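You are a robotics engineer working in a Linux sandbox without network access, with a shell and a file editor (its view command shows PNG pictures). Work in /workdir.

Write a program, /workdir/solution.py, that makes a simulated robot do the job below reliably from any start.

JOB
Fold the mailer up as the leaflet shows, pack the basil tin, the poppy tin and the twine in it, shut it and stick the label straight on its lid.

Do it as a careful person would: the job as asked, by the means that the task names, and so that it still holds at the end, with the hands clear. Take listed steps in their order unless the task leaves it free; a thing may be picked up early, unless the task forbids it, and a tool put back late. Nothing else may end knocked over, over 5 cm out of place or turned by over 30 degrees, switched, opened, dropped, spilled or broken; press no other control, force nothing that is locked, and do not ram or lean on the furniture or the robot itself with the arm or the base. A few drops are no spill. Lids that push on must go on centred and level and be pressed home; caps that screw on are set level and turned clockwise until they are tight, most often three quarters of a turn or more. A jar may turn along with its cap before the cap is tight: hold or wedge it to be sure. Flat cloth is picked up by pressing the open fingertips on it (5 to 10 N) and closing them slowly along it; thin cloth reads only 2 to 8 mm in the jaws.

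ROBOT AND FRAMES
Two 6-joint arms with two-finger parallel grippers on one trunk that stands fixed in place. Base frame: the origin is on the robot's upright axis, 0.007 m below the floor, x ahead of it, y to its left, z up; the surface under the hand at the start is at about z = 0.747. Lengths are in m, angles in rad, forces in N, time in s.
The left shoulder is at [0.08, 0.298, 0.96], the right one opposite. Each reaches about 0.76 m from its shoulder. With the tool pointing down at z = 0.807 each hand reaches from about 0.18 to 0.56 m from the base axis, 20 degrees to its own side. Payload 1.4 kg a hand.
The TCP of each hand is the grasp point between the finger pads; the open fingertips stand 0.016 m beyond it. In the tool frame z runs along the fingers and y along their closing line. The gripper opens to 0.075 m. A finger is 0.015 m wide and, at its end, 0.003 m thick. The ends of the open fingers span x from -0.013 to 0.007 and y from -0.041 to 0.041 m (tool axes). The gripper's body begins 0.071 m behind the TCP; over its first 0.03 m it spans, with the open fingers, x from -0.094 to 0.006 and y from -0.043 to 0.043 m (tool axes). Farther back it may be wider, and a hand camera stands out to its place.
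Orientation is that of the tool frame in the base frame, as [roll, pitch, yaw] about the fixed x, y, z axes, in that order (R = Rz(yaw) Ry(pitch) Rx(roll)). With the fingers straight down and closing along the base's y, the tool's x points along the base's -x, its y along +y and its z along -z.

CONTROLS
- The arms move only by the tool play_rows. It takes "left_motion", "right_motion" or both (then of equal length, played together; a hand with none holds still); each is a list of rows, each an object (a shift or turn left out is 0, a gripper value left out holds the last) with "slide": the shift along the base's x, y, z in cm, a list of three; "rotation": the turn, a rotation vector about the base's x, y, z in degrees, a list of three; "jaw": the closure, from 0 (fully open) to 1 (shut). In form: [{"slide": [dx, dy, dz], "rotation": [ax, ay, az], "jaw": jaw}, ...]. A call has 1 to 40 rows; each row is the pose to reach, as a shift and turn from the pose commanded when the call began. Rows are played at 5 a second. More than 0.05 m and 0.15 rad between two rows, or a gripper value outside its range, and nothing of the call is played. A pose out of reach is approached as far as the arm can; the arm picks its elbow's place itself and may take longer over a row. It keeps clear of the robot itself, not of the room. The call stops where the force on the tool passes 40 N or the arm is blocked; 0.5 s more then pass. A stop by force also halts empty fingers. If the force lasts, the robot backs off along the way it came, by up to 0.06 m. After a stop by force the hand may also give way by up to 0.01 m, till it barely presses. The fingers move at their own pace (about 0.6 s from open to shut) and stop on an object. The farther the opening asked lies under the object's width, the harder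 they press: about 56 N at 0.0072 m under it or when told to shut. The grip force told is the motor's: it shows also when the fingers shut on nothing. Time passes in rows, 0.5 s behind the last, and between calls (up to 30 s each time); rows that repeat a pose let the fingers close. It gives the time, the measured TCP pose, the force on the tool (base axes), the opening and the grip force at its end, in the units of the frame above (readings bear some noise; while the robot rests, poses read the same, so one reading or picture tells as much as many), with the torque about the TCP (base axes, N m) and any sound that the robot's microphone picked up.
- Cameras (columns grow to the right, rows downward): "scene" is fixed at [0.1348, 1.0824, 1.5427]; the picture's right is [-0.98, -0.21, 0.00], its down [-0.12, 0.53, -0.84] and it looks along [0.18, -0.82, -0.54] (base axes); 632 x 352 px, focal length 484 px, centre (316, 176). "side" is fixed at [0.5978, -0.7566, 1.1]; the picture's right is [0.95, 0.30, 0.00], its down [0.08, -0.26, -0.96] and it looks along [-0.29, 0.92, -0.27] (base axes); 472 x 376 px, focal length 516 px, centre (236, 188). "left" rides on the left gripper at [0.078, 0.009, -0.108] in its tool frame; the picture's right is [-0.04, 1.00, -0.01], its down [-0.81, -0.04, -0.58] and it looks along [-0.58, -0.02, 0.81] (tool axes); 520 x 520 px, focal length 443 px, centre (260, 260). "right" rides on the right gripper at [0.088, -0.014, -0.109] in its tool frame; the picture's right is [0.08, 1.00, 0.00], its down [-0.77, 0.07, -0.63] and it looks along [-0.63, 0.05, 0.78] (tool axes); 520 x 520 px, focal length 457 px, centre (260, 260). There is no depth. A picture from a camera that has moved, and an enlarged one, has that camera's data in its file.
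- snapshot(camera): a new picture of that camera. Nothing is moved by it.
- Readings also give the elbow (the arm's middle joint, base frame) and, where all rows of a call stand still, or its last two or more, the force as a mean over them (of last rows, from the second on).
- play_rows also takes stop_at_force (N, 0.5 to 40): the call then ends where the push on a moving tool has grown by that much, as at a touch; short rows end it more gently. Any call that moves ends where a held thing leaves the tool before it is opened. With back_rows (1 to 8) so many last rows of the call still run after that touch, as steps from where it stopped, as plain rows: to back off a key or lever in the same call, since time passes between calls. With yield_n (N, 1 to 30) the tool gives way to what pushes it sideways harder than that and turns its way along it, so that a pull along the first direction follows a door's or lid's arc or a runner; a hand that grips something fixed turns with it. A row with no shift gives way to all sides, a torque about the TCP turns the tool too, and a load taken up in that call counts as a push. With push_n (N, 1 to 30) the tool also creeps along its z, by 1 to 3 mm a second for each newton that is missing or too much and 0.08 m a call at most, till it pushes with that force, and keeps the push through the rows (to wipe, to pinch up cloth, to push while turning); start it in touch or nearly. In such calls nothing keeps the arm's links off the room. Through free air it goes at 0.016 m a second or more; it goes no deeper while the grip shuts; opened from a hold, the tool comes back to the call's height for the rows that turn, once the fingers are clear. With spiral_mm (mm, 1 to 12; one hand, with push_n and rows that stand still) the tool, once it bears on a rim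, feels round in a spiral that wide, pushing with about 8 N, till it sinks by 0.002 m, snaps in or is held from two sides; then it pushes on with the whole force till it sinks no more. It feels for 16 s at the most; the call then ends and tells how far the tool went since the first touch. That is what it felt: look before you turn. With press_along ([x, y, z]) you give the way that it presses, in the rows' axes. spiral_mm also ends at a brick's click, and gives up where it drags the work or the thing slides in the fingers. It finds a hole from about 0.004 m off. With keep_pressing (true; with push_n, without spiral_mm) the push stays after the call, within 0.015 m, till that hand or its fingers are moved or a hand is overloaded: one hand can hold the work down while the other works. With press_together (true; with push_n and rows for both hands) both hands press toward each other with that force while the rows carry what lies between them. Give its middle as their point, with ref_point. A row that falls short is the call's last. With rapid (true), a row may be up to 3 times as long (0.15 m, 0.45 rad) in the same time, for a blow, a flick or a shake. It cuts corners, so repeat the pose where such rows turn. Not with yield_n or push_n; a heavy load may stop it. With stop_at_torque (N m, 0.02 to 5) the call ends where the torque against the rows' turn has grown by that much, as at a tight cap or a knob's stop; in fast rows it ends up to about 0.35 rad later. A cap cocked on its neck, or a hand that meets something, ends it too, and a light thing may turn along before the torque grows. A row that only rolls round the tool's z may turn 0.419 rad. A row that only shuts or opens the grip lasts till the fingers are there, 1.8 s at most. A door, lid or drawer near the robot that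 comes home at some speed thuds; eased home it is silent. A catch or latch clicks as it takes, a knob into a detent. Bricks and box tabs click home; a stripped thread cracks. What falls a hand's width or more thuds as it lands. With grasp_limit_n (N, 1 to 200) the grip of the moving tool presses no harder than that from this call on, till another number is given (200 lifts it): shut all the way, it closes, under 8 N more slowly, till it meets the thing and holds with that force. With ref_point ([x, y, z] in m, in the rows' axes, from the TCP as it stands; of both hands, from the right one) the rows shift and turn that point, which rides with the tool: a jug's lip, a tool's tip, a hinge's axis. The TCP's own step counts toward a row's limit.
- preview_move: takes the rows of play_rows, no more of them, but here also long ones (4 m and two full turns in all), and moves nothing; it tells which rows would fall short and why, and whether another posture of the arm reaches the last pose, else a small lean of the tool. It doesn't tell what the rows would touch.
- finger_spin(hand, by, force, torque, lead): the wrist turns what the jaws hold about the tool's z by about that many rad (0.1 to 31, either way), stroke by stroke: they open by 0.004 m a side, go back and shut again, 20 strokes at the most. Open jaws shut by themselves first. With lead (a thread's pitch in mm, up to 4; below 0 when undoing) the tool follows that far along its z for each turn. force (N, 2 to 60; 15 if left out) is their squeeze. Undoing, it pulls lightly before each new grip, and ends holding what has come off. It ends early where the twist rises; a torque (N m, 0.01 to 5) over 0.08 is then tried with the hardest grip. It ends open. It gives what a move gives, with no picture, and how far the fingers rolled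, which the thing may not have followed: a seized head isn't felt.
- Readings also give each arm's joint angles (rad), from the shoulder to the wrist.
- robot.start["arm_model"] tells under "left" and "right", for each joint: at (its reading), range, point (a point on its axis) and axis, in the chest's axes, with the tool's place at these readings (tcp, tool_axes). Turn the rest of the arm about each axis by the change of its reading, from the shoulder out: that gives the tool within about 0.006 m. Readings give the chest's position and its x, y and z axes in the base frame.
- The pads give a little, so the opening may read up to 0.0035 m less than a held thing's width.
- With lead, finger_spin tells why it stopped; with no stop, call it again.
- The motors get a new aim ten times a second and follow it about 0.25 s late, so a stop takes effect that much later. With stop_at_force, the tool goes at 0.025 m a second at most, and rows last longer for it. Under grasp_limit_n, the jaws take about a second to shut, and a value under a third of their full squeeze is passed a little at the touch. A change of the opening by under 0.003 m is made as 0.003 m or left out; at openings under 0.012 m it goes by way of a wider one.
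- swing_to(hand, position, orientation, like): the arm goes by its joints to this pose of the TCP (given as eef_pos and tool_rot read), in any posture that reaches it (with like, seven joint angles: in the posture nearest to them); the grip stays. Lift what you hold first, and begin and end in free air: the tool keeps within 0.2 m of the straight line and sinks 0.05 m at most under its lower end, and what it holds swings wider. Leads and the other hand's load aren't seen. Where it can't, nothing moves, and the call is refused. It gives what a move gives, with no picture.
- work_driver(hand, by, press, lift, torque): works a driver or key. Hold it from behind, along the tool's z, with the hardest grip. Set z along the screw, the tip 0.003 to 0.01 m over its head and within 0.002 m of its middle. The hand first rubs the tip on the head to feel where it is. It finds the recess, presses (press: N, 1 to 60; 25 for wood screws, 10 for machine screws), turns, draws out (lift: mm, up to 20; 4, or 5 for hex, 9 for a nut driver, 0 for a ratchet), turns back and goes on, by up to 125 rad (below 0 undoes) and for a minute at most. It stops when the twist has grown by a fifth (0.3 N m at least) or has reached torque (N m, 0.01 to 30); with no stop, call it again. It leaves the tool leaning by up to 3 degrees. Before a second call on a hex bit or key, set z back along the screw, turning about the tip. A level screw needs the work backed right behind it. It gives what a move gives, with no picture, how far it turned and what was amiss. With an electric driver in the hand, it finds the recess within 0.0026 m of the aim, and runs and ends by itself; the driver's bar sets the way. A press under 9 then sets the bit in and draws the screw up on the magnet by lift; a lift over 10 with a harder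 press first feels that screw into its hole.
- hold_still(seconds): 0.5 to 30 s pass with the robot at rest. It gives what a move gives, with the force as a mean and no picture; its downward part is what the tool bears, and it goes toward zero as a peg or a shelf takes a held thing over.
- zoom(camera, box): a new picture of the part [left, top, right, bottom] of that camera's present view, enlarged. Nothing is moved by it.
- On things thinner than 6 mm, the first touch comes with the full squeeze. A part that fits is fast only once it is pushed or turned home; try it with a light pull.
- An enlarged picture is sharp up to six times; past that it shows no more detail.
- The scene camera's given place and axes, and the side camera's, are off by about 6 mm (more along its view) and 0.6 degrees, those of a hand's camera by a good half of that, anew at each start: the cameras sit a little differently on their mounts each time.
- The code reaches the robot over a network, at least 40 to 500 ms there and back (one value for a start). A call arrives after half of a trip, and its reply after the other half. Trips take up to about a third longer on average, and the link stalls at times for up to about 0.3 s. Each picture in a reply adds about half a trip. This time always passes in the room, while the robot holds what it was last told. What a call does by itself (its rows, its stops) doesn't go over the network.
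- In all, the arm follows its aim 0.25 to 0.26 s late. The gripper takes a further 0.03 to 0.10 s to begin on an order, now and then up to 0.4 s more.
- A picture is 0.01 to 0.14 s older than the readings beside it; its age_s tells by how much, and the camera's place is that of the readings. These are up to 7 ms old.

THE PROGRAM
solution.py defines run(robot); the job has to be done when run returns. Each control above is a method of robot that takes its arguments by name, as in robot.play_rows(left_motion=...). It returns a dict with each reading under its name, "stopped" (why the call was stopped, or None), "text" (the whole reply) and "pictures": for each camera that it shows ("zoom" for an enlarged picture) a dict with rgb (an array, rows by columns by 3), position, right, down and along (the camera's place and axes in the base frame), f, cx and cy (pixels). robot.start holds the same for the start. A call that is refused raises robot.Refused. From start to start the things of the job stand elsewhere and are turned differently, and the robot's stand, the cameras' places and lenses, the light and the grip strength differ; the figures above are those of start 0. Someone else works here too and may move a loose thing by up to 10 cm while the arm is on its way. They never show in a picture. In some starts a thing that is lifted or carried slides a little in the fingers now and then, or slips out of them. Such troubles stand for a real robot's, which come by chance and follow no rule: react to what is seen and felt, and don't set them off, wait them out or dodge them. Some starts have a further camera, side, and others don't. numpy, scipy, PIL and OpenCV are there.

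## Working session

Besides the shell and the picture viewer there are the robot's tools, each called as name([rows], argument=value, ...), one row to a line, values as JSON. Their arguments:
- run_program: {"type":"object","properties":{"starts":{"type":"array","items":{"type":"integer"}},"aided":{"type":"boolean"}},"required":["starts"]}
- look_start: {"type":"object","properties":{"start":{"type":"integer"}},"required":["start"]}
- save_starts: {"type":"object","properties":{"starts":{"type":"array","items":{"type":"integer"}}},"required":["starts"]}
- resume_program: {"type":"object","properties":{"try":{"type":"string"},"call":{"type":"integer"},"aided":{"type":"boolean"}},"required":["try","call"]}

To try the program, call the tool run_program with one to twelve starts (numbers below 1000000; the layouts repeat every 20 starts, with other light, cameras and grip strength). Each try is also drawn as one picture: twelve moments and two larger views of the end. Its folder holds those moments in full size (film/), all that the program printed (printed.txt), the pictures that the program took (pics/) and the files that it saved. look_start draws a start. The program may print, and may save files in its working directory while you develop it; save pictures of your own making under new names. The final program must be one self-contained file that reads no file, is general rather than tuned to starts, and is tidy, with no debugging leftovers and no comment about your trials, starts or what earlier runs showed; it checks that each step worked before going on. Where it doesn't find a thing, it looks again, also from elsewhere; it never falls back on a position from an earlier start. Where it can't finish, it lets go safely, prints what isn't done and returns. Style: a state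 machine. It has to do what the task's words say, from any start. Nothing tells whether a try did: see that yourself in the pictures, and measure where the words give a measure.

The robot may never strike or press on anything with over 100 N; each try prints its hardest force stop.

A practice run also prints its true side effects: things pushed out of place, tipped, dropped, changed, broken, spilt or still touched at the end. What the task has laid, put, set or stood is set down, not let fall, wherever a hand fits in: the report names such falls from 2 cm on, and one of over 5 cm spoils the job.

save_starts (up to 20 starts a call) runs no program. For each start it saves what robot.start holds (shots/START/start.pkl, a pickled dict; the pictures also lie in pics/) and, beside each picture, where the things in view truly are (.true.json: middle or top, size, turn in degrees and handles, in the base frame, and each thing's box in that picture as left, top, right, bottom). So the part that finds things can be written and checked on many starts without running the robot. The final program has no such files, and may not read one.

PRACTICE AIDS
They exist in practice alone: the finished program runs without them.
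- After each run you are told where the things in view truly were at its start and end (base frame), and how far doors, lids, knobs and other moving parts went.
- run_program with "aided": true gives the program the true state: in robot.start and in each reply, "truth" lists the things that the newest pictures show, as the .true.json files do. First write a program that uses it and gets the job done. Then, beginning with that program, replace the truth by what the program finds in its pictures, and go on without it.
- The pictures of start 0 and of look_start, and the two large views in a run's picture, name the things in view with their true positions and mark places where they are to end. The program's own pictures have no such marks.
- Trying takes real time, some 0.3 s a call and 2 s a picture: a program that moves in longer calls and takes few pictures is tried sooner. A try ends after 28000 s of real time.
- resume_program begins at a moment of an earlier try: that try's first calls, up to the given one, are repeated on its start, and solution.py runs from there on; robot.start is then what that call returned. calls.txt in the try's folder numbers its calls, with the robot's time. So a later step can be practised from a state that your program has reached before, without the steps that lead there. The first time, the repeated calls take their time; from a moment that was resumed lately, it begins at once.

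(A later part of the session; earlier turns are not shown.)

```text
truly, at the start (base frame, m): mailer middle [0.388, 0.016, 0.733], turned -75.0 degrees; basil tin middle [0.21, 0.276, 0.741], turned -141.0 degrees; mailer inside top [0.392, 0.017, 0.735], turned -75.0 degrees; poppy tin middle [0.58, 0.314, 0.741], turned -111.0 degrees; twine middle [0.401, 0.288, 0.742], turned 75.0 degrees; label middle [0.481, -0.292, 0.807], turned -66.0 degrees; mailer front wall middle [0.31, -0.006, 0.733], turned to -0.0 degrees (shut 90.0, open 0.0); mailer right front ear middle [0.343, -0.125, 0.733], turned to -0.0 degrees (shut 90.0, open 0.0); mailer right outer wall middle [0.423, -0.111, 0.733], turned to -0.0 degrees (shut 90.0, open 0.0); mailer right wall top middle [0.431, -0.141, 0.733], turned to 0.0 degrees (shut 90.0, open 0.0); mailer left front ear middle [0.278, 0.113, 0.733], turned to -0.0 degrees (shut 90.0, open 0.0); mailer right inner wall middle [0.439, -0.17, 0.733], turned to 0.0 degrees (shut 90.0, open 0.0); mailer back wall middle [0.467, 0.037, 0.733], turned to -0.0 degrees (shut 90.0, open 0.0); mailer left outer wall middle [0.353, 0.142, 0.733], turned to -0.0 degrees (shut 90.0, open 0.0); mailer right back ear middle [0.498, -0.082, 0.733], turned to 0.0 degrees (shut 90.0, open 0.0); mailer left wall top middle [0.345, 0.172, 0.733], turned to 0.0 degrees (shut 90.0, open 0.0)
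truly, at the end (base frame, m): mailer middle [0.391, 0.002, 0.733], turned -87.0 degrees; mailer inside top [0.395, 0.002, 0.735], turned -87.0 degrees; poppy tin middle [0.4, 0.052, 0.744], turned -78.0 degrees; twine middle [0.379, 0.002, 0.745], turned 75.0 degrees; label middle [0.39, -0.019, 0.788], turned -86.0 degrees; mailer left wall top middle [0.385, 0.102, 0.789], turned to 80.8 degrees (shut 90.0, open 0.0); mailer left front ear middle [0.355, 0.1, 0.76], turned to 89.5 degrees (shut 90.0, open 0.0); mailer left outer wall middle [0.385, 0.105, 0.761], turned to 89.6 degrees (shut 90.0, open 0.0); mailer left inner wall middle [0.385, 0.098, 0.762], turned to 98.4 degrees (shut 90.0, open 0.0); mailer left lid wing middle [0.386, 0.089, 0.766], turned to 103.2 degrees (shut 90.0, open 0.0); mailer left back ear middle [0.415, 0.103, 0.759], turned to 89.5 degrees (shut 90.0, open 0.0)
truly, parts that move: mailer front wall turns from 90 (shut) to 0 (open) degrees: -0 at the start, -0 to 160.6 on the way, 89.4 at the end; mailer right front ear turns from 90 (shut) to 0 (open) degrees: -0 at the start, -76.8 to 150.1 on the way, 89.5 at the end; mailer right outer wall turns from 90 (shut) to 0 (open) degrees: -0 at the start, -0 to 90.5 on the way, 89.6 at the end; mailer right wall top turns from 90 (shut) to 0 (open) degrees: 0 at the start, -0.3 to 98.6 on the way, 80.4 at the end; mailer left front ear turns from 90 (shut) to 0 (open) degrees: -0 at the start, -76.8 to 151.8 on the way, 89.5 at the end; mailer right inner wall turns from 90 (shut) to 0 (open) degrees: 0 at the start, 0 to 104.9 on the way, 98.8 at the end; mailer back wall turns from 90 (shut) to 0 (open) degrees: -0 at the start, -0 to 91.4 on the way, 91 at the end; mailer left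 outer wall turns from 90 (shut) to 0 (open) degrees: -0 at the start, -0.1 to 90.5 on the way, 89.6 at the end
The label lies 5 mm and 0 degrees from its place.
label at [ -2.1 -20.7  54.7] 0.7
FIND CLEAR3 SQUARE LIFT2 FRONT BACK RIGHT_EARS LEFT_EARS LEFT_SIDE RIGHT_SIDE BASIL POPPY TWINE WING FLAP SHUT HOME LABEL RUB

start 234: the program ran to its end; ended at 1694 s after 837 calls; force stops 0; side effects: none; picture: runs/099_start234/film.png
truly, at the start (base frame, m): mailer middle [0.384, 0.048, 0.733], turned -81.0 degrees; basil tin middle [0.427, 0.345, 0.74], turned -116.0 degrees; mailer inside top [0.388, 0.049, 0.734], turned -81.0 degrees; poppy tin middle [0.471, 0.236, 0.74], turned 139.0 degrees; twine middle [0.628, 0.292, 0.741], turned 84.0 degrees; label middle [0.534, -0.232, 0.806], turned -71.0 degrees; mailer left inner wall middle [0.354, 0.238, 0.733], turned to 0.0 degrees (shut 90.0, open 0.0); mailer front wall middle [0.303, 0.035, 0.733], turned to 0.0 degrees (shut 90.0, open 0.0); mailer left wall top middle [0.358, 0.208, 0.733], turned to 0.0 degrees (shut 90.0, open 0.0); mailer left outer wall middle [0.363, 0.178, 0.733], turned to -0.0 degrees (shut 90.0, open 0.0); mailer left front ear middle [0.285, 0.158, 0.733], turned to -0.0 degrees (shut 90.0, open 0.0); mailer right front ear middle [0.324, -0.086, 0.733], turned to -0.0 degrees (shut 90.0, open 0.0); mailer left back ear middle [0.444, 0.183, 0.733], turned to 0.0 degrees (shut 90.0, open 0.0); mailer right outer wall middle [0.404, -0.081, 0.733], turned to -0.0 degrees (shut 90.0, open 0.0); mailer right wall top middle [0.409, -0.112, 0.733], turned to 0.0 degrees (shut 90.0, open 0.0); mailer right inner wall middle [0.413, -0.142, 0.733], turned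 to 0.0 degrees (shut 90.0, open 0.0)
truly, at the end (base frame, m): mailer middle [0.383, 0.008, 0.733], turned -87.0 degrees; basil tin middle [0.387, -0.044, 0.743], turned -133.0 degrees; mailer inside top [0.387, 0.008, 0.734], turned -87.0 degrees; poppy tin middle [0.388, 0.054, 0.743], turned -127.0 degrees; twine middle [0.363, 0.008, 0.744], turned 86.0 degrees; label middle [0.534, -0.232, 0.806], turned -71.0 degrees; mailer left lid wing middle [0.412, 0.097, 0.841], turned to 103.6 degrees (shut 90.0, open 0.0); mailer tuck flap middle [0.427, 0.01, 0.916], turned to 14.2 degrees (shut 90.0, open 0.0); mailer left wall top middle [0.379, 0.108, 0.789], turned to 80.0 degrees (shut 90.0, open 0.0); mailer left front ear middle [0.348, 0.107, 0.759], turned to 89.5 degrees (shut 90.0, open 0.0); mailer left outer wall middle [0.378, 0.111, 0.761], turned to 89.6 degrees (shut 90.0, open 0.0); mailer left inner wall middle [0.379, 0.104, 0.762], turned to 99.2 degrees (shut 90.0, open 0.0); mailer lid middle [0.435, 0.01, 0.84], turned to 0.5 degrees (shut 90.0, open 0.0); mailer left back ear middle [0.409, 0.109, 0.759], turned to 89.5 degrees (shut 90.0, open 0.0); mailer front wall middle [0.329, 0.006, 0.76], turned to 89.6 degrees (shut 90.0, open 0.0); mailer right lid wing middle [0.419, -0.081, 0.841], turned to 93.6 degrees (shut 90.0, open 0.0)
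truly, parts that move: mailer left inner wall turns from 90 (shut) to 0 (open) degrees: 0 at the start, 0 to 107.3 on the way, 99.2 at the end; mailer front wall turns from 90 (shut) to 0 (open) degrees: 0 at the start, 0 to 160.5 on the way, 89.6 at the end; mailer left wall top turns from 90 (shut) to 0 (open) degrees: 0 at the start, -0.1 to 92.7 on the way, 80 at the end; mailer left outer wall turns from 90 (shut) to 0 (open) degrees: -0 at the start, -0.1 to 92.3 on the way, 89.6 at the end; mailer left front ear turns from 90 (shut) to 0 (open) degrees: -0 at the start, -76.4 to 147.3 on the way, 89.5 at the end; mailer right front ear turns from 90 (shut) to 0 (open) degrees: -0 at the start, -76.4 to 145.9 on the way, 89.5 at the end; mailer left back ear turns from 90 (shut) to 0 (open) degrees: 0 at the start, -1.5 to 154.9 on the way, 89.5 at the end; mailer right outer wall turns from 90 (shut) to 0 (open) degrees: -0 at the start, -0 to 90.5 on the way, 89.5 at the end
Not done: folding the lid's left wing and its flap in; shutting the lid; pressing the lid home; sticking the label on; pressing the label down
label at [ 140.  -246.4   72.9] 16.5
FIND CLEAR3 SQUARE LIFT2 FRONT2 BACK2 RIGHT_EARS LEFT_EARS LEFT_SIDE RIGHT_SIDE BASIL POPPY TWINE WING FLAP4

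start 235: the program ran to its end; ended at 1798 s after 861 calls; force stops 0; side effects: none; picture: runs/099_start235/film.png
truly, at the start (base frame, m): mailer middle [0.3, 0.015, 0.736], turned -69.0 degrees; basil tin middle [0.363, 0.41, 0.743], turned 96.0 degrees; mailer inside top [0.303, 0.016, 0.738], turned -69.0 degrees; poppy tin middle [0.622, 0.294, 0.743], turned -142.0 degrees; twine middle [0.519, 0.22, 0.745], turned -155.0 degrees; label middle [0.516, -0.175, 0.81], turned -102.0 degrees; mailer front wall middle [0.224, -0.014, 0.736], turned to -0.0 degrees (shut 90.0, open 0.0); mailer right front ear middle [0.268, -0.129, 0.736], turned to -0.0 degrees (shut 90.0, open 0.0); mailer right outer wall middle [0.346, -0.108, 0.736], turned to -0.0 degrees (shut 90.0, open 0.0); mailer right wall top middle [0.357, -0.137, 0.736], turned to 0.0 degrees (shut 90.0, open 0.0); mailer back wall middle [0.376, 0.043, 0.736], turned to -0.0 degrees (shut 90.0, open 0.0); mailer right back ear middle [0.418, -0.073, 0.736], turned to 0.0 degrees (shut 90.0, open 0.0); mailer right inner wall middle [0.368, -0.165, 0.736], turned to 0.0 degrees (shut 90.0, open 0.0); mailer left front ear middle [0.181, 0.102, 0.736], turned to -0.0 degrees (shut 90.0, open 0.0); mailer left outer wall middle [0.253, 0.137, 0.736], turned to -0.0 degrees (shut 90.0, open 0.0); mailer left inner wall middle [0.232, 0.194, 0.736], turned to 0.0 degrees (shut 90.0, open 0.0)
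truly, at the end (base frame, m): mailer middle [0.388, 0.006, 0.736], turned -88.0 degrees; basil tin middle [0.398, -0.042, 0.746], turned 98.0 degrees; mailer inside top [0.392, 0.007, 0.738], turned -88.0 degrees; poppy tin middle [0.404, 0.05, 0.746], turned -140.0 degrees; twine middle [0.373, 0.006, 0.748], turned 175.0 degrees; label middle [0.389, -0.013, 0.791], turned -88.0 degrees; mailer left wall top middle [0.384, 0.107, 0.792], turned to 80.6 degrees (shut 90.0, open 0.0); mailer left front ear middle [0.353, 0.105, 0.763], turned to 89.5 degrees (shut 90.0, open 0.0); mailer right wall top middle [0.392, -0.094, 0.792], turned to 81.3 degrees (shut 90.0, open 0.0); mailer left outer wall middle [0.383, 0.11, 0.764], turned to 89.6 degrees (shut 90.0, open 0.0); mailer right front ear middle [0.361, -0.095, 0.763], turned to 89.5 degrees (shut 90.0, open 0.0); mailer left inner wall middle [0.384, 0.103, 0.765], turned to 98.5 degrees (shut 90.0, open 0.0); mailer left lid wing middle [0.385, 0.094, 0.769], turned to 103.3 degrees (shut 90.0, open 0.0); mailer right outer wall middle [0.392, -0.097, 0.764], turned to 89.6 degrees (shut 90.0, open 0.0); mailer left back ear middle [0.413, 0.108, 0.762], turned to 89.5 degrees (shut 90.0, open 0.0); mailer right inner wall middle [0.392, -0.09, 0.765], turned to 97.9 degrees (shut 90.0, open 0.0)
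truly, parts that move: mailer front wall turns from 90 (shut) to 0 (open) degrees: -0 at the start, -0 to 160 on the way, 89.4 at the end; mailer right front ear turns from 90 (shut) to 0 (open) degrees: -0 at the start, -74.6 to 144 on the way, 89.5 at the end; mailer right outer wall turns from 90 (shut) to 0 (open) degrees: -0 at the start, -0 to 90.5 on the way, 89.6 at the end; mailer right wall top turns from 90 (shut) to 0 (open) degrees: 0 at the start, -0.3 to 98.6 on the way, 81.3 at the end; mailer back wall turns from 90 (shut) to 0 (open) degrees: -0 at the start, -0 to 91.4 on the way, 91 at the end; mailer right back ear turns from 90 (shut) to 0 (open) degrees: 0 at the start, -3.7 to 153.6 on the way, 89.5 at the end; mailer right inner wall turns from 90 (shut) to 0 (open) degrees: 0 at the start, 0 to 107.8 on the way, 97.9 at the end; mailer left front ear turns from 90 (shut) to 0 (open) degrees: -0 at the start, -74.6 to 150.5 on the way, 89.5 at the end
Trouble in packing the basil tin: the basil tin has moved
The label lies 4 mm and 0 degrees from its place.
label at [  0.4 -19.5  54.7] -0.4
FIND CLEAR3 SQUARE LIFT3 FRONT BACK RIGHT_EARS LEFT_EARS LEFT_SIDE RIGHT_SIDE BASIL2 POPPY TWINE WING FLAP3 SHUT HOME LABEL RUB

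start 236: the program ran to its end; ended at 1821 s after 924 calls; force stops 0; side effects: none; picture: runs/099_start236/film.png
truly, at the start (base frame, m): mailer middle [0.346, 0.18, 0.742], turned -94.0 degrees; basil tin middle [0.514, 0.418, 0.749], turned -172.0 degrees; mailer inside top [0.35, 0.18, 0.743], turned -94.0 degrees; poppy tin middle [0.342, 0.429, 0.749], turned -162.0 degrees; twine middle [0.35, 0.486, 0.751], turned -178.0 degrees; label middle [0.477, -0.143, 0.816], turned -106.0 degrees; mailer right front ear middle [0.257, 0.063, 0.742], turned to -0.0 degrees (shut 90.0, open 0.0); mailer right wall top middle [0.334, 0.019, 0.742], turned to 0.0 degrees (shut 90.0, open 0.0); mailer right outer wall middle [0.336, 0.05, 0.742], turned to -0.0 degrees (shut 90.0, open 0.0); mailer right inner wall middle [0.332, -0.011, 0.742], turned to 0.0 degrees (shut 90.0, open 0.0); mailer left inner wall middle [0.36, 0.372, 0.742], turned to 0.0 degrees (shut 90.0, open 0.0); mailer front wall middle [0.265, 0.186, 0.742], turned to -0.0 degrees (shut 90.0, open 0.0); mailer left wall top middle [0.358, 0.342, 0.742], turned to 0.0 degrees (shut 90.0, open 0.0); mailer right back ear middle [0.417, 0.051, 0.742], turned to 0.0 degrees (shut 90.0, open 0.0); mailer left outer wall middle [0.355, 0.311, 0.742], turned to -0.0 degrees (shut 90.0, open 0.0); mailer left front ear middle [0.275, 0.309, 0.742], turned to -0.0 degrees (shut 90.0, open 0.0)
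truly, at the end (base frame, m): mailer middle [0.406, 0.099, 0.742], turned -78.0 degrees; basil tin middle [0.433, 0.043, 0.752], turned -161.0 degrees; mailer inside top [0.41, 0.1, 0.743], turned -78.0 degrees; poppy tin middle [0.424, 0.155, 0.752], turned 117.0 degrees; twine middle [0.405, 0.092, 0.754], turned -174.0 degrees; label middle [0.477, -0.143, 0.816], turned -106.0 degrees; mailer tuck flap middle [0.356, 0.088, 0.848], turned to 65.4 degrees (shut 90.0, open 0.0); mailer left lid wing middle [0.387, 0.185, 0.813], turned to 102.7 degrees (shut 90.0, open 0.0); mailer left wall top middle [0.385, 0.197, 0.797], turned to 91.0 degrees (shut 90.0, open 0.0); mailer lid middle [0.417, 0.101, 0.828], turned to 52.9 degrees (shut 90.0, open 0.0); mailer left front ear middle [0.356, 0.191, 0.768], turned to 89.5 degrees (shut 90.0, open 0.0); mailer front wall middle [0.354, 0.088, 0.769], turned to 90.7 degrees (shut 90.0, open 0.0); mailer left inner wall middle [0.386, 0.193, 0.77], turned to 88.2 degrees (shut 90.0, open 0.0); mailer left outer wall middle [0.385, 0.2, 0.77], turned to 89.5 degrees (shut 90.0, open 0.0); mailer left back ear middle [0.415, 0.203, 0.768], turned to 89.5 degrees (shut 90.0, open 0.0); mailer right lid wing middle [0.424, 0.01, 0.813], turned to 93.8 degrees (shut 90.0, open 0.0)
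truly, parts that move: mailer right front ear turns from 90 (shut) to 0 (open) degrees: -0 at the start, -71 to 142.2 on the way, 89.5 at the end; mailer right wall top turns from 90 (shut) to 0 (open) degrees: 0 at the start, -0.3 to 98.8 on the way, 81.3 at the end; mailer right outer wall turns from 90 (shut) to 0 (open) degrees: -0 at the start, -0.1 to 90.4 on the way, 89.6 at the end; mailer right inner wall turns from 90 (shut) to 0 (open) degrees: 0 at the start, -0.1 to 102.5 on the way, 97.9 at the end; mailer left inner wall turns from 90 (shut) to 0 (open) degrees: 0 at the start, 0 to 104.1 on the way, 88.2 at the end; mailer front wall turns from 90 (shut) to 0 (open) degrees: -0 at the start, -0 to 159.1 on the way, 90.7 at the end; mailer left wall top turns from 90 (shut) to 0 (open) degrees: 0 at the start, 0 to 94.4 on the way, 91 at the end; mailer right back ear turns from 90 (shut) to 0 (open) degrees: 0 at the start, -3.1 to 153.5 on the way, 89.5 at the end
Trouble in shutting the lid: the fingers missed the flap
Trouble in shutting the lid: the fingers missed the flap
Trouble in shutting the lid: the fingers missed the flap
Not done: shutting the lid; pressing the lid home; sticking the label on; pressing the label down
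label at [  19.  -251.4   74. ] -28.0
FIND CLEAR3 SQUARE LIFT2 FRONT BACK RIGHT_EARS LEFT_EARS LEFT_SIDE RIGHT_SIDE BASIL POPPY TWINE WING FLAP SHUT6

start 237: the program ran to its end; ended at 1979 s after 883 calls; force stops 0; side effects: none; picture: runs/099_start237/film.png
truly, at the start (base frame, m): mailer middle [0.401, -0.01, 0.748], turned -109.0 degrees; basil tin middle [0.497, 0.281, 0.756], turned -75.0 degrees; mailer inside top [0.405, -0.011, 0.749], turned -109.0 degrees; poppy tin middle [0.445, 0.327, 0.756], turned -100.0 degrees; twine middle [0.657, 0.223, 0.757], turned 59.0 degrees; label middle [0.535, -0.274, 0.821], turned -63.0 degrees; mailer right inner wall middle [0.337, -0.191, 0.748], turned to 0.0 degrees (shut 90.0, open 0.0); mailer right wall top middle [0.347, -0.162, 0.748], turned to 0.0 degrees (shut 90.0, open 0.0); mailer right outer wall middle [0.358, -0.133, 0.748], turned to -0.0 degrees (shut 90.0, open 0.0); mailer right back ear middle [0.436, -0.153, 0.748], turned to 0.0 degrees (shut 90.0, open 0.0); label feeder middle [0.571, -0.256, 0.784], turned -63.0 degrees; mailer right front ear middle [0.284, -0.1, 0.748], turned to -0.0 degrees (shut 90.0, open 0.0); mailer right lid wing middle [0.517, -0.169, 0.748], turned to 0.0 degrees (shut 90.0, open 0.0); mailer left front ear middle [0.366, 0.133, 0.748], turned to -0.0 degrees (shut 90.0, open 0.0)
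truly, at the end (base frame, m): mailer middle [0.377, -0.023, 0.748], turned -88.0 degrees; basil tin middle [0.388, -0.07, 0.759], turned 28.0 degrees; mailer inside top [0.381, -0.023, 0.749], turned -88.0 degrees; poppy tin middle [0.383, 0.024, 0.759], turned -98.0 degrees; twine middle [0.364, -0.024, 0.76], turned 63.0 degrees; label middle [0.378, -0.041, 0.802], turned -88.0 degrees; mailer left wall top middle [0.374, 0.077, 0.803], turned to 93.5 degrees (shut 90.0, open 0.0); mailer left front ear middle [0.344, 0.076, 0.774], turned to 89.5 degrees (shut 90.0, open 0.0); mailer left outer wall middle [0.374, 0.08, 0.775], turned to 89.5 degrees (shut 90.0, open 0.0); mailer left inner wall middle [0.374, 0.073, 0.775], turned to 85.8 degrees (shut 90.0, open 0.0); mailer left lid wing middle [0.375, 0.064, 0.781], turned to 103.2 degrees (shut 90.0, open 0.0); mailer left back ear middle [0.404, 0.078, 0.773], turned to 89.5 degrees (shut 90.0, open 0.0)
truly, parts that move: mailer right inner wall turns from 90 (shut) to 0 (open) degrees: 0 at the start, 0 to 110.3 on the way, 99.2 at the end; mailer right wall top turns from 90 (shut) to 0 (open) degrees: 0 at the start, -0.3 to 99.5 on the way, 79.9 at the end; mailer right outer wall turns from 90 (shut) to 0 (open) degrees: -0 at the start, -0 to 90.5 on the way, 89.6 at the end; mailer right back ear turns from 90 (shut) to 0 (open) degrees: 0 at the start, -3.4 to 148.5 on the way, 89.5 at the end; mailer right front ear turns from 90 (shut) to 0 (open) degrees: -0 at the start, -76.4 to 145.1 on the way, 89.5 at the end; mailer right lid wing turns from 90 (shut) to 0 (open) degrees: 0 at the start, 0 to 172 on the way, 95.7 at the end; mailer left front ear turns from 90 (shut) to 0 (open) degrees: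 -0 at the start, -76.4 to 156.4 on the way, 89.5 at the end; mailer left inner wall turns from 90 (shut) to 0 (open) degrees: 0 at the start, 0 to 110.2 on the way, 85.8 at the end
Trouble in packing the poppy tin: the poppy tin has moved
The label lies 3 mm and 0 degrees from its place.
label at [  0.4 -17.8  54.4] 0.3
FIND CLEAR3 SQUARE LIFT2 FRONT BACK RIGHT_EARS LEFT_EARS LEFT_SIDE RIGHT_SIDE2 BASIL POPPY2 TWINE WING FLAP SHUT HOME LABEL RUB

start 238: the program ran to its end; ended at 1695 s after 759 calls; force stops 0; side effects: none; picture: runs/099_start238/film.png
truly, at the start (base frame, m): mailer middle [0.336, -0.006, 0.745], turned -105.0 degrees; basil tin middle [0.616, 0.107, 0.752], turned 25.0 degrees; mailer inside top [0.34, -0.007, 0.746], turned -105.0 degrees; poppy tin middle [0.483, 0.222, 0.752], turned 69.0 degrees; twine middle [0.652, 0.163, 0.753], turned -14.0 degrees; label middle [0.52, -0.342, 0.819], turned -91.0 degrees; mailer right outer wall middle [0.302, -0.133, 0.745], turned to -0.0 degrees (shut 90.0, open 0.0); mailer right wall top middle [0.295, -0.163, 0.745], turned to 0.0 degrees (shut 90.0, open 0.0); mailer right back ear middle [0.382, -0.146, 0.745], turned to 0.0 degrees (shut 90.0, open 0.0); mailer right front ear middle [0.227, -0.105, 0.745], turned to -0.0 degrees (shut 90.0, open 0.0); mailer right inner wall middle [0.287, -0.192, 0.745], turned to 0.0 degrees (shut 90.0, open 0.0); mailer back wall middle [0.415, -0.027, 0.745], turned to -0.0 degrees (shut 90.0, open 0.0); mailer front wall middle [0.257, 0.014, 0.745], turned to -0.0 degrees (shut 90.0, open 0.0); mailer right lid wing middle [0.464, -0.156, 0.745], turned to 0.0 degrees (shut 90.0, open 0.0); mailer lid middle [0.492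, -0.048, 0.745], turned to -0.0 degrees (shut 90.0, open 0.0); mailer left outer wall middle [0.369, 0.12, 0.745], turned to -0.0 degrees (shut 90.0, open 0.0)
truly, at the end (base frame, m): mailer middle [0.384, -0.009, 0.745], turned -90.0 degrees; basil tin middle [0.396, -0.059, 0.755], turned 6.0 degrees; mailer inside top [0.388, -0.009, 0.746], turned -90.0 degrees; poppy tin middle [0.396, 0.038, 0.755], turned 71.0 degrees; twine middle [0.37, -0.009, 0.756], turned -13.0 degrees; label middle [0.385, -0.029, 0.799], turned -91.0 degrees; label feeder middle [0.561, -0.342, 0.781], turned -91.0 degrees; mailer right wall top middle [0.384, -0.109, 0.801], turned to 80.3 degrees (shut 90.0, open 0.0); mailer right front ear middle [0.353, -0.109, 0.771], turned to 89.5 degrees (shut 90.0, open 0.0); mailer right outer wall middle [0.384, -0.113, 0.773], turned to 89.6 degrees (shut 90.0, open 0.0); mailer right inner wall middle [0.384, -0.106, 0.774], turned to 98.8 degrees (shut 90.0, open 0.0); mailer right lid wing middle [0.384, -0.1, 0.778], turned to 93.6 degrees (shut 90.0, open 0.0); mailer right back ear middle [0.413, -0.109, 0.771], turned to 89.5 degrees (shut 90.0, open 0.0)
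truly, parts that move: mailer right outer wall turns from 90 (shut) to 0 (open) degrees: -0 at the start, -0 to 90.5 on the way, 89.6 at the end; mailer right wall top turns from 90 (shut) to 0 (open) degrees: 0 at the start, -0.3 to 99.4 on the way, 80.3 at the end; mailer right back ear turns from 90 (shut) to 0 (open) degrees: 0 at the start, -4.3 to 150.6 on the way, 89.5 at the end; mailer right front ear turns from 90 (shut) to 0 (open) degrees: -0 at the start, -77.8 to 142.4 on the way, 89.5 at the end; mailer right inner wall turns from 90 (shut) to 0 (open) degrees: 0 at the start, 0 to 105.3 on the way, 98.8 at the end; mailer back wall turns from 90 (shut) to 0 (open) degrees: -0 at the start, -0 to 91.4 on the way, 91 at the end; mailer front wall turns from 90 (shut) to 0 (open) degrees: -0 at the start, -0 to 160.9 on the way, 89.4 at the end; mailer right lid wing turns from 90 (shut) to 0 (open) degrees: 0 at the start, 0 to 172 on the way, 93.6 at the end
Trouble in folding the lid's right wing in: the fingers missed the right wing
The label lies 1 mm and 1 degrees from its place.
label at [  1.1 -19.9  53.9] -0.9
FIND CLEAR3 SQUARE LIFT2 FRONT BACK RIGHT_EARS LEFT_EARS LEFT_SIDE RIGHT_SIDE BASIL POPPY TWINE WING2 FLAP SHUT HOME LABEL RUB

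start 239: the program ran to its end; ended at 1521 s after 779 calls; force stops 0; side effects: none; picture: runs/099_start239/film.png
truly, at the start (base frame, m): mailer middle [0.303, -0.035, 0.744], turned -81.0 degrees; basil tin middle [0.541, 0.153, 0.751], turned -123.0 degrees; mailer inside top [0.307, -0.035, 0.746], turned -81.0 degrees; poppy tin middle [0.426, 0.274, 0.751], turned -94.0 degrees; twine middle [0.466, 0.162, 0.753], turned 57.0 degrees; label middle [0.311, -0.448, 0.818], turned -65.0 degrees; mailer right outer wall middle [0.323, -0.165, 0.744], turned to -0.0 degrees (shut 90.0, open 0.0); mailer right wall top middle [0.327, -0.196, 0.744], turned to 0.0 degrees (shut 90.0, open 0.0); mailer right front ear middle [0.242, -0.17, 0.744], turned to -0.0 degrees (shut 90.0, open 0.0); mailer right back ear middle [0.401, -0.146, 0.744], turned to 0.0 degrees (shut 90.0, open 0.0); mailer right inner wall middle [0.332, -0.225, 0.744], turned to 0.0 degrees (shut 90.0, open 0.0); mailer front wall middle [0.223, -0.048, 0.744], turned to -0.0 degrees (shut 90.0, open 0.0); mailer back wall middle [0.384, -0.023, 0.744], turned to -0.0 degrees (shut 90.0, open 0.0); mailer right lid wing middle [0.48, -0.122, 0.744], turned to 0.0 degrees (shut 90.0, open 0.0); mailer lid middle [0.463, -0.011, 0.744], turned to -0.0 degrees (shut 90.0, open 0.0); mailer left outer wall middle [0.284, 0.094, 0.744], turned to -0.0 degrees (shut 90.0, open 0.0)
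truly, at the end (base frame, m): mailer middle [0.377, -0.009, 0.744], turned -90.0 degrees; basil tin middle [0.388, -0.06, 0.754], turned -123.0 degrees; mailer inside top [0.381, -0.009, 0.746], turned -90.0 degrees; poppy tin middle [0.39, 0.043, 0.754], turned -96.0 degrees; twine middle [0.368, -0.01, 0.756], turned -8.0 degrees; label middle [0.377, -0.028, 0.799], turned -89.0 degrees; label feeder middle [0.348, -0.432, 0.78], turned -65.0 degrees; mailer right wall top middle [0.377, -0.109, 0.8], turned to 80.5 degrees (shut 90.0, open 0.0); mailer right front ear middle [0.346, -0.109, 0.771], turned to 89.5 degrees (shut 90.0, open 0.0); mailer right outer wall middle [0.377, -0.113, 0.772], turned to 89.6 degrees (shut 90.0, open 0.0); mailer right inner wall middle [0.377, -0.105, 0.773], turned to 98.7 degrees (shut 90.0, open 0.0); mailer right lid wing middle [0.378, -0.099, 0.777], turned to 95.0 degrees (shut 90.0, open 0.0); mailer right back ear middle [0.407, -0.109, 0.77], turned to 89.5 degrees (shut 90.0, open 0.0)
truly, parts that move: mailer right outer wall turns from 90 (shut) to 0 (open) degrees: -0 at the start, -0 to 90.4 on the way, 89.6 at the end; mailer right wall top turns from 90 (shut) to 0 (open) degrees: 0 at the start, -0.3 to 98.8 on the way, 80.5 at the end; mailer right front ear turns from 90 (shut) to 0 (open) degrees: -0 at the start, -76.2 to 146.1 on the way, 89.5 at the end; mailer right back ear turns from 90 (shut) to 0 (open) degrees: 0 at the start, -3.3 to 154.5 on the way, 89.5 at the end; mailer right inner wall turns from 90 (shut) to 0 (open) degrees: 0 at the start, 0 to 100.2 on the way, 98.7 at the end; mailer front wall turns from 90 (shut) to 0 (open) degrees: -0 at the start, -0 to 160.5 on the way, 89.4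 at the end; mailer back wall turns from 90 (shut) to 0 (open) degrees: -0 at the start, -0 to 91.4 on the way, 91 at the end; mailer right lid wing turns from 90 (shut) to 0 (open) degrees: 0 at the start, 0 to 172 on the way, 95 at the end
The label lies 3 mm and 1 degrees from its place.
label at [  0.  -19.1  54.7] 1.0
FIND CLEAR3 SQUARE LIFT2 FRONT2 BACK RIGHT_EARS LEFT_EARS LEFT_SIDE RIGHT_SIDE BASIL POPPY TWINE WING FLAP SHUT HOME LABEL RUB

start 241: the program ran to its end; ended at 1809 s after 873 calls; force stops 3, the hardest at 41 N; side effects: none; picture: runs/099_start241/film.png
truly, at the start (base frame, m): mailer middle [0.393, 0.017, 0.745], turned -107.0 degrees; basil tin middle [0.491, 0.324, 0.753], turned 137.0 degrees; mailer inside top [0.397, 0.015, 0.746], turned -107.0 degrees; poppy tin middle [0.601, 0.297, 0.753], turned -107.0 degrees; twine middle [0.254, 0.337, 0.753], turned 67.0 degrees; label middle [0.474, -0.239, 0.818], turned -109.0 degrees; mailer right inner wall middle [0.336, -0.167, 0.745], turned to 0.0 degrees (shut 90.0, open 0.0); label feeder middle [0.512, -0.252, 0.781], turned -109.0 degrees; mailer right wall top middle [0.345, -0.138, 0.745], turned to 0.0 degrees (shut 90.0, open 0.0); mailer right outer wall middle [0.354, -0.109, 0.745], turned to -0.0 degrees (shut 90.0, open 0.0); mailer right back ear middle [0.433, -0.125, 0.745], turned to 0.0 degrees (shut 90.0, open 0.0); mailer right front ear middle [0.28, -0.078, 0.745], turned to -0.0 degrees (shut 90.0, open 0.0); mailer right lid wing middle [0.515, -0.138, 0.745], turned to 0.0 degrees (shut 90.0, open 0.0)
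truly, at the end (base frame, m): mailer middle [0.388, 0.005, 0.745], turned -90.0 degrees; basil tin middle [0.397, -0.04, 0.756], turned 121.0 degrees; mailer inside top [0.392, 0.005, 0.746], turned -90.0 degrees; poppy tin middle [0.397, 0.051, 0.756], turned -91.0 degrees; twine middle [0.373, 0.006, 0.756], turned -13.0 degrees; label middle [0.389, -0.014, 0.799], turned -89.0 degrees; mailer left wall top middle [0.388, 0.105, 0.8], turned to 80.5 degrees (shut 90.0, open 0.0); mailer left front ear middle [0.358, 0.105, 0.771], turned to 89.5 degrees (shut 90.0, open 0.0); mailer left outer wall middle [0.388, 0.109, 0.772], turned to 89.6 degrees (shut 90.0, open 0.0); mailer left inner wall middle [0.388, 0.102, 0.774], turned to 98.6 degrees (shut 90.0, open 0.0); mailer left lid wing middle [0.389, 0.093, 0.778], turned to 103.3 degrees (shut 90.0, open 0.0); mailer left back ear middle [0.418, 0.105, 0.77], turned to 89.5 degrees (shut 90.0, open 0.0)
truly, parts that move: mailer right inner wall turns from 90 (shut) to 0 (open) degrees: 0 at the start, 0 to 100.8 on the way, 99.3 at the end; mailer right wall top turns from 90 (shut) to 0 (open) degrees: 0 at the start, -0.3 to 98.4 on the way, 79.9 at the end; mailer right outer wall turns from 90 (shut) to 0 (open) degrees: -0 at the start, -0.1 to 90.5 on the way, 89.6 at the end; mailer right back ear turns from 90 (shut) to 0 (open) degrees: 0 at the start, -2.9 to 156.2 on the way, 89.5 at the end; mailer right front ear turns from 90 (shut) to 0 (open) degrees: -0 at the start, -76.8 to 141.9 on the way, 89.5 at the end; mailer right lid wing turns from 90 (shut) to 0 (open) degrees: 0 at the start, 0 to 172 on the way, 93.1 at the end; mailer left front ear turns from 90 (shut) to 0 (open) degrees: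 -0 at the start, -76.8 to 148.8 on the way, 89.5 at the end; mailer left inner wall turns from 90 (shut) to 0 (open) degrees: 0 at the start, 0 to 108.8 on the way, 98.6 at the end
Trouble in closing the right side: a move was stopped: stopped in row 9 (right hand): the force on the tool passed its limit at 40 N (the readings are from after the stop); the commanded pose is now the measured one
Trouble in closing the right side: a move was stopped: stopped in row 10 (right hand): the force on the tool passed its limit at 41 N (the readings are from after the stop); the commanded pose is now the measured one
Trouble in closing the right side: a move was stopped: stopped in row 9 (right hand): the force on the tool passed its limit at 41 N (the readings are from after the stop); the commanded pose is now the measured one
The label lies 1 mm and 1 degrees from its place.
label at [  1.  -19.1  54.4] 1.1
FIND CLEAR3 SQUARE LIFT2 FRONT BACK RIGHT_EARS LEFT_EARS LEFT_SIDE RIGHT_SIDE4 BASIL POPPY TWINE WING FLAP SHUT HOME LABEL RUB

start 249: the program ran to its end; ended at 1701 s after 778 calls; force stops 0; side effects: none; picture: runs/099_start249/film.png
truly, at the start (base frame, m): mailer middle [0.257, 0.149, 0.744], turned -94.0 degrees; basil tin middle [0.422, 0.43, 0.751], turned -14.0 degrees; mailer inside top [0.261, 0.149, 0.745], turned -94.0 degrees; poppy tin middle [0.454, 0.338, 0.751], turned 88.0 degrees; twine middle [0.303, 0.493, 0.752], turned -102.0 degrees; label middle [0.492, -0.186, 0.817], turned -101.0 degrees; mailer right outer wall middle [0.247, 0.018, 0.744], turned to -0.0 degrees (shut 90.0, open 0.0); mailer right wall top middle [0.245, -0.013, 0.744], turned to 0.0 degrees (shut 90.0, open 0.0); mailer left inner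 wall middle [0.27, 0.341, 0.744], turned to 0.0 degrees (shut 90.0, open 0.0); mailer right back ear middle [0.328, 0.02, 0.744], turned to 0.0 degrees (shut 90.0, open 0.0); mailer right inner wall middle [0.243, -0.043, 0.744], turned to 0.0 degrees (shut 90.0, open 0.0); mailer left wall top middle [0.268, 0.31, 0.744], turned to 0.0 degrees (shut 90.0, open 0.0); mailer right front ear middle [0.168, 0.031, 0.744], turned to -0.0 degrees (shut 90.0, open 0.0); mailer left outer wall middle [0.266, 0.28, 0.744], turned to -0.0 degrees (shut 90.0, open 0.0); mailer left back ear middle [0.345, 0.267, 0.744], turned to 0.0 degrees (shut 90.0, open 0.0); mailer back wall middle [0.338, 0.143, 0.744], turned to -0.0 degrees (shut 90.0, open 0.0)
truly, at the end (base frame, m): mailer middle [0.382, 0.039, 0.744], turned -88.0 degrees; basil tin middle [0.397, -0.01, 0.754], turned -33.0 degrees; mailer inside top [0.386, 0.04, 0.745], turned -88.0 degrees; poppy tin middle [0.391, 0.085, 0.754], turned 75.0 degrees; twine middle [0.371, 0.036, 0.755], turned -100.0 degrees; label middle [0.384, 0.019, 0.798], turned -88.0 degrees; mailer left wall top middle [0.379, 0.14, 0.799], turned to 80.8 degrees (shut 90.0, open 0.0); mailer left front ear middle [0.348, 0.139, 0.77], turned to 89.5 degrees (shut 90.0, open 0.0); mailer left outer wall middle [0.379, 0.143, 0.771], turned to 89.6 degrees (shut 90.0, open 0.0); mailer left inner wall middle [0.379, 0.136, 0.773], turned to 98.4 degrees (shut 90.0, open 0.0); mailer left lid wing middle [0.38, 0.127, 0.777], turned to 103.2 degrees (shut 90.0, open 0.0); mailer left back ear middle [0.409, 0.14, 0.769], turned to 89.5 degrees (shut 90.0, open 0.0); label feeder middle [0.532, -0.194, 0.78], turned -101.0 degrees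; mailer right wall top middle [0.385, -0.061, 0.799], turned to 80.6 degrees (shut 90.0, open 0.0); mailer lid middle [0.382, 0.039, 0.796], turned to 91.5 degrees (shut 90.0, open 0.0); mailer right front ear middle [0.354, -0.062, 0.77], turned to 89.5 degrees (shut 90.0, open 0.0)
truly, parts that move: mailer right outer wall turns from 90 (shut) to 0 (open) degrees: -0 at the start, -0.2 to 90.5 on the way, 89.6 at the end; mailer right wall top turns from 90 (shut) to 0 (open) degrees: 0 at the start, -0.3 to 98.6 on the way, 80.6 at the end; mailer left inner wall turns from 90 (shut) to 0 (open) degrees: 0 at the start, 0 to 108.9 on the way, 98.4 at the end; mailer right back ear turns from 90 (shut) to 0 (open) degrees: 0 at the start, -2.9 to 155.4 on the way, 89.5 at the end; mailer right inner wall turns from 90 (shut) to 0 (open) degrees: 0 at the start, -0.1 to 104.1 on the way, 98.6 at the end; mailer left wall top turns from 90 (shut) to 0 (open) degrees: 0 at the start, -0.1 to 97.2 on the way, 80.8 at the end; mailer right front ear turns from 90 (shut) to 0 (open) degrees: -0 at the start, -76 to 140.7 on the way, 89.5 at the end; mailer left outer wall turns from 90 (shut) to 0 (open) degrees: -0 at the start, -0.1 to 91.8 on the way, 89.6 at the end
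The label lies 3 mm and 0 degrees from its place.
label at [  1.6 -20.4  54.4] 0.4
FIND CLEAR2 SQUARE LIFT3 FRONT BACK RIGHT_EARS LEFT_EARS LEFT_SIDE RIGHT_SIDE BASIL POPPY TWINE WING FLAP SHUT HOME LABEL RUB
```

```bash
cd /workdir; mkdir -p old/v9; cp src/* old/v9/; ./show 099_start234 WING LABEL 170; ./show 099_start235 FLAP SHUT 170; ./show 099_start236 FLAP LABEL 170
```

```text
WING #0 call 652 t 1294
 fit [662] 0.97 moved 4 -3 0.3 | 
 right wing 45:3.0/5 90:3.8/-2 135:3.3/-3
 wing gap 5.8
 fit [677] 0.97 moved 6 1 -1.3 RW=94 | 
FLAP #0 call 677 t 1348
 fit [687] 0.95 moved 3 -1 0.1 | 
 left wing 45:2.9/-4 90:2.0/1 135:2.6/2
 wing gap 5.8
 flap 18:4.9/8 32:5.9/9 48:7.1/-12 65:4.9/-3 85:4.2/16 105:8.2/8
 fit [712] 0.88 moved 5 -8 2.6 Fl=28 LW=104 | 
 fit [717] 0.97 moved -0 -0 0.0 | 
FLAP #1 call 717 t 1434
 fit [727] 0.94 moved -1 -5 0.6 | Fl=29/2
 left wing 135:1.0/4
 wing gap 6.5
 flap 18:5.6/-9 32:4.6/-7 48:4.6/-10 65:4.6/-3 85:4.6/14 105:8.1/-13
 fit [750] 0.92 moved 5 -3 1.7 Fl=22 | 
 fit [755] 0.97 moved -0 -0 0.0 | 
FLAP #2 call 755 t 1515
 fit [765] 0.94 moved 1 -3 0.1 | Fl=22/2
 left wing 135:1.0/4
 wing gap 6.1
 flap 18:4.5/-9 32:3.5/-11 48:3.5/-5 65:3.5/1 85:3.8/15 105:7.6/-14
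 fit [788] 0.93 moved 6 -6 1.4 Fl=15 | 
 fit [793] 0.97 moved -0 -0 0.0 | 
FLAP #3 call 793 t 1596
 fit [803] 0.93 moved 1 -0 0.3 | Fl=16/3
 left wing 135:1.1/3
 wing gap 5.8
 flap 18:4.9/-10 32:3.9/-8 48:3.9/-6 65:3.9/-2 85:3.9/14 105:7.4/-13
 fit [826] 0.93 moved 3 -5 2.8 | 
 fit [831] 0.97 moved -0 -0 0.0 | 
!! Not done: folding the lid's left wing and its flap in; shutting the lid; pressing the lid home; sticking the label on; pressing the label down
 end [837] d [-3 -1 0] -0.1 LW=104 Fl=14 LFE=90 LO=90 LI=99 F=90 RW=94 B=91
FLAP #0 call 629 t 1325
 fit [637] 0.95 moved 1 -1 0.2 | 
 left wing 45:3.0/-2 90:2.3/-0 135:2.2/1
 wing gap 6.2
 flap 18:4.9/-22 32:3.9/-29 48:3.9/-28 65:3.9/-11 85:3.9/-2 105:3.9/10
 fit [662] 0.94 moved 7 -8 3.3 Fl=-6 LW=104 | 
 fit [667] 0.96 moved -0 0 -0.1 | 
FLAP #1 call 667 t 1400
 fit [677] 0.94 moved -5 -4 0.5 | 
 left wing 135:1.0/1
 wing gap 6.0
 flap 18:5.6/1 32:5.7/2 48:6.0/-0 65:6.0/-12 85:4.6/-9 105:4.6/-4
 fit [700] 0.94 moved 8 -6 0.3 | 
 fit [705] 0.93 moved -1 -0 -0.1 | 
FLAP #2 call 705 t 1485
 unsettled [708] [2. 4. 3.] [-3. 2. 6.]
 fit [713] 0.97 moved 1 -1 0.7 | 
 left wing 135:1.0/1
 wing gap 6.0
 flap 18:4.5/6 32:5.3/11 48:6.6/-3 65:6.1/-6 85:5.1/-4 105:4.2/-4
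 fit [736] 0.95 moved 6 -10 1.7 Fl=56 | 
 fit [741] 0.94 moved -0 -0 -0.1 | 
SHUT #0 call 741 t 1558
FLAP #0 call 624 t 1270
 unsettled [627] [ 3. 2. -0.] [2. 1. 6.]
 fit [634] 0.96 moved -1 -2 0.7 | 
 left wing 45:3.0/0 90:3.1/0 135:3.2/1
 wing gap 6.2
 flap 18:4.9/5 32:5.5/11 48:6.9/14 65:8.8/-17 85:5.7/-14 105:3.9/-4
 fit [663] 0.94 moved 4 -7 1.2 Fl=60 LW=103 |
 fit [668] 0.95 moved -1 0 -0.1 |
SHUT #0 call 668 t 1364
 unsettled [676] [-2. 1. -4.] [ -1. -5. -35.]
 pinched 28.6 of 45.9 [679] d [-34 -2 0] 1.3 L=11 B=91 Fl=61 RW=94 LW=103 LI=88 LO=90 RT=81
!! Trouble in shutting the lid: the fingers missed the flap
 fit [690] 0.87 moved -34 -2 1.8 L=9 |
 fit [692] 0.87 moved 0 -0 -0.1 |
SHUT #1 call 692 t 1415
 fit [697] 0.95 moved -1 -1 0.3 |
 fit [702] 0.92 moved -1 0 -0.0 |
 right travel spare 2 ends 74 -1
 left travel spare 0 ends 74 -1
 dragged [array([-15., -8., 1.]), array([-13., 12., 4.])]
 fit [712] 0.96 moved 46 0 -1.5 |
 fit [714] 0.96 moved -0 -0 0.0 |
 right travel spare 2 ends 95 -11
 left travel spare 2 ends 95 -1
 dragged [array([20., -5., 7.]), array([14., 11., 12.])]
 fit [724] 0.93 moved 38 -32 -9.1 | Fl=60/48
 fit [726] 0.93 moved -0 -0 0.0 | Fl=60/48
 right travel spare 1 ends 66 -1
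 left travel spare 1 ends 137 -3
 dragged [array([10., -7., 9.]), array([12., 6., 13.])]
 fit [736] 0.92 moved 21 23 -2.3 | Fl=60/49
 fit [738] 0.91 moved 0 0 -0.0 | Fl=60/49
 right travel spare 2 ends 96 -2
 left travel spare 2 ends 70 -2
 dragged [array([ 7., 0., -3.]), array([16., 17., 16.])]
 fit [748] 0.96 moved 39 1 5.2 |
 fit [750] 0.96 moved -0 0 0.0 |
 unsettled [759] [ 1. -2. -2.] [ -5. -1. -17.]
 pinched 32.5 of 51.5 [762] d [-38 -2 0] 0.4 L=14
!! Trouble in shutting the lid: the fingers missed the flap
 fit [773] 0.88 moved -48 -5 -2.3 |
 fit [775] 0.88 moved -0 -0 0.0 |
SHUT #2 call 775 t 1565
 fit [780] 0.92 moved 1 -1 0.0 |
 fit [785] 0.95 moved -1 1 -0.0 |
 unsettled [793] [ 0. -3. -5.] [-2. -0. 5.]
 pinched 25.5 of 40.4 [796] d [2 1 0] 0.3 Fl=116 L=34 LFE=90 F=89
 lid 70 [14. 0. 8.] 21.8 [803] d [2 1 0] 0.3 Fl=80 L=79
 fit [814] 0.97 moved -0 -6 1.6 L=51 Fl=54 |
SHUT #3 call 814 t 1628
 fit [819] 0.95 moved -0 -0 -0.0 |
 fit [824] 0.97 moved 0 1 0.0 |
 pinched 34.8 of 45.2 [835] d [3 1 0] 0.9 Fl=84 F=91
 lid 70 [14. 1. 2.] 31.2 [840] d [3 1 0] 0.7 
 fit [851] 0.96 moved 1 -4 1.4 |
SHUT #4 call 851 t 1685
 fit [856] 0.95 moved 0 -1 -0.1 |
 fit [861] 0.97 moved 0 1 0.1 |
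 pinched 42.9 of 50.2 [871] d [2 4 0] 1.3 Fl=86 L=76
 lid 70 [15. -7. -3.] 39.0 [876] d [4 8 0] 0.7 
 fit [887] 0.96 moved 5 1 2.1 |
SHUT #5 call 887 t 1744
 fit [892] 0.95 moved -0 0 -0.0 |
 fit [897] 0.96 moved -0 0 -0.0 |
 pinched 22.9 of 40.1 [908] d [3 4 0] 1.5 Fl=74 B=90 L=82
!! Trouble in shutting the lid: the fingers missed the flap
 fit [918] 0.95 moved 17 -2 3.5 Fl=65 |
!! Not done: shutting the lid; pressing the lid home; sticking the label on; pressing the label down
 end [924] d [-1 2 0] 0.4 Fl=65 L=53
```

```bash
cd /workdir; grep -h unsettled runs/099_start236/trace.txt runs/098_start214/trace.txt | cut -c1-200; sed -n '674,680p' runs/099_start236/calls.txt | cut -c1-600; ./show 099_start241 RIGHT_SIDE BASIL 150 | cut -c1-150; for r in 232 238; do ./show 099_start$r WING FLAP 150; done
```

```text
    unsettled [73] [4. 3. 2.] [1. 2. 5.] q [0.4 1.1 1.1 0.6 0.1 0.4] lag [  9.  27.  -2. -15.  18.  16.] F [2. 1. 1.]
    unsettled [402] [ 8.  3. 15.] [ -0.  -4. -11.] q [ 0.5  1.1  0.6  1.1 -0.7 -0.8] lag [-10. -51.  22. -41. -15.  12.] F [-0. -0.  0.]
    unsettled [604] [ 7. -1. -0.] [-5.  2. -1.] q [-0.2  0.5  1.7  0.8  0.7  1.4] lag [ 10.  27.  12. -24.  16.  13.] F [1. 0. 2.]
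    unsettled [627] [ 3.  2. -0.] [2. 1. 6.] q [ 0.6  0.8  1.1  0.8 -0.6 -0.8] lag [ -7.  29. -26. -20. -14. -14.] F [-5. -2.  0.]
    unsettled [676] [-2.  1. -4.] [ -1.  -5. -35.] q [ 0.6  1.1  0.3  1.2 -0.8 -0.5] lag [  4. -40. 106. -36.  12.  16.] F [-2. -1. -0.]
    unsettled [759] [ 1. -2. -2.] [ -5.  -1. -17.] q [ 0.6  1.1  0.4  1.1 -0.8 -0.5] lag [ -6. -69.  83. -20.  11. -14.] F [4. 4. 0.]
    unsettled [793] [ 0. -3. -5.] [-2. -0.  5.] q [ 0.7  1.1  0.4  1.3 -0.8 -0.6] lag [ -8.  15.  11.  14. -13.  17.] F [-0.  0.  0.]
    unsettled [401] [3. 2. 5.] [ -9.  -7. -19.] q [ 0.4  1.1  0.4  1.5 -0.6 -1. ] lag [  5. -46.  65. -34. -12.  19.] F [ 1. -1. -0.]
    unsettled [726] [-1.  2.  5.] [ 1. -2.  7.] q [ 0.5  0.8  1.2  1.1 -0.5 -0.9] lag [  7. -45.  34. -29. -16.  17.] F [6. 1. 0.]
674 1380.2 s play_rows
675 1381.2 s play_rows
676 1382.2 s play_rows
677 1385.4 s play_rows
678 1387.6 s play_rows
679 1387.7 s zoom
680 1389.3 s play_rows
RIGHT_SIDE #0 call 461 t 939
 fit [471] 0.92 moved -1 -0 0.5 | 
 [473] ['stopped in row 9 (right hand): the force on the tool passed its limit at 40 N (the readings are from after the stop)']
!! Trouble in closing the right side: a move was stopped: stopped in row 9 (right hand): the force on the tool passed its limit at 40 N (the readings 
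 fit [486] 0.94 moved 4 30 -1.7 | 
 fit [488] 0.94 moved 0 0 -0.0 | 
RIGHT_SIDE #1 call 488 t 1009
 fit [493] 0.96 moved 0 0 -0.0 | 
 fit [503] 0.91 moved -5 0 -0.4 | 
 [505] ['stopped in row 10 (right hand): the force on the tool passed its limit at 41 N (the readings are from after the stop)']
!! Trouble in closing the right side: a move was stopped: stopped in row 10 (right hand): the force on the tool passed its limit at 41 N (the readings
 fit [518] 0.95 moved 3 15 -1.0 | 
RIGHT_SIDE #2 call 518 t 1084
 fit [523] 0.97 moved -0 0 -0.0 | 
 fit [533] 0.93 moved -5 2 -0.4 | 
 [535] ['stopped in row 9 (right hand): the force on the tool passed its limit at 41 N (the readings are from after the stop)']
!! Trouble in closing the right side: a move was stopped: stopped in row 9 (right hand): the force on the tool passed its limit at 41 N (the readings 
 fit [548] 0.95 moved 6 28 -0.9 | 
 fit [550] 0.95 moved -0 -0 -0.0 | 
RIGHT_SIDE #3 call 550 t 1158
 fit [555] 0.97 moved -0 1 0.0 | 
 fit [565] 0.92 moved -5 1 -0.4 | 
 lifted [568] d [ 2 3 56] -0.3 tilt[1] LW=14 LT=80 RFE=75 B=89 LBE=90
 set down [ 2. -1. 2.]
 right outer 40:1.2/-3 65:0.7/2 92:1.0/3
 right top 60:2.6/-1
 right top 90:2.5/-4
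 right inner 35:2.9/-2 70:2.6/3
 [579] ['heard: click, click']
 drawn 8.6 44 [ 3. -0. 3.]
 fit [587] 0.94 moved -7 1 -1.4 | 
 fit [593] 0.96 moved -0 -1 0.1 | 
BASIL #0 call 593 t 1251
WING #0 call 609 t 1229
 fit [617] 0.95 moved 3 1 0.5 |
 right wing 45:3.0/1 90:3.1/9 135:5.0/-8
 wing gap 0.0
!! Trouble in folding the lid's right wing in: the fingers missed the right wing
 fit [635] 0.96 moved -11 7 -1.9 RW=17 |
WING #1 call 635 t 1290
 fit [643] 0.94 moved 2 -1 0.4 |
 right wing 45:3.0/-1 90:2.9/-3 135:2.0/1
 wing gap 6.3
 fit [658] 0.97 moved -0 -1 0.4 RW=91 |
FLAP #0 call 658 t 1334
WING #0 call 562 t 1242
 fit [570] 0.95 moved 1 1 -0.1 | 
 right wing 45:3.0/4 90:3.6/9 135:5.0/-10
 wing gap 0.0
!! Trouble in folding the lid's right wing in: the fingers missed the right wing
 fit [588] 0.96 moved -10 2 -2.1 RW=23 | 
WING #1 call 588 t 1309
 fit [596] 0.95 moved 3 1 -0.6 | 
 right wing 45:2.4/0 90:3.0/-3 135:2.3/-1
 wing gap 6.6
 fit [611] 0.97 moved 1 -1 -0.1 RW=93 | 
FLAP #0 call 611 t 1356
```

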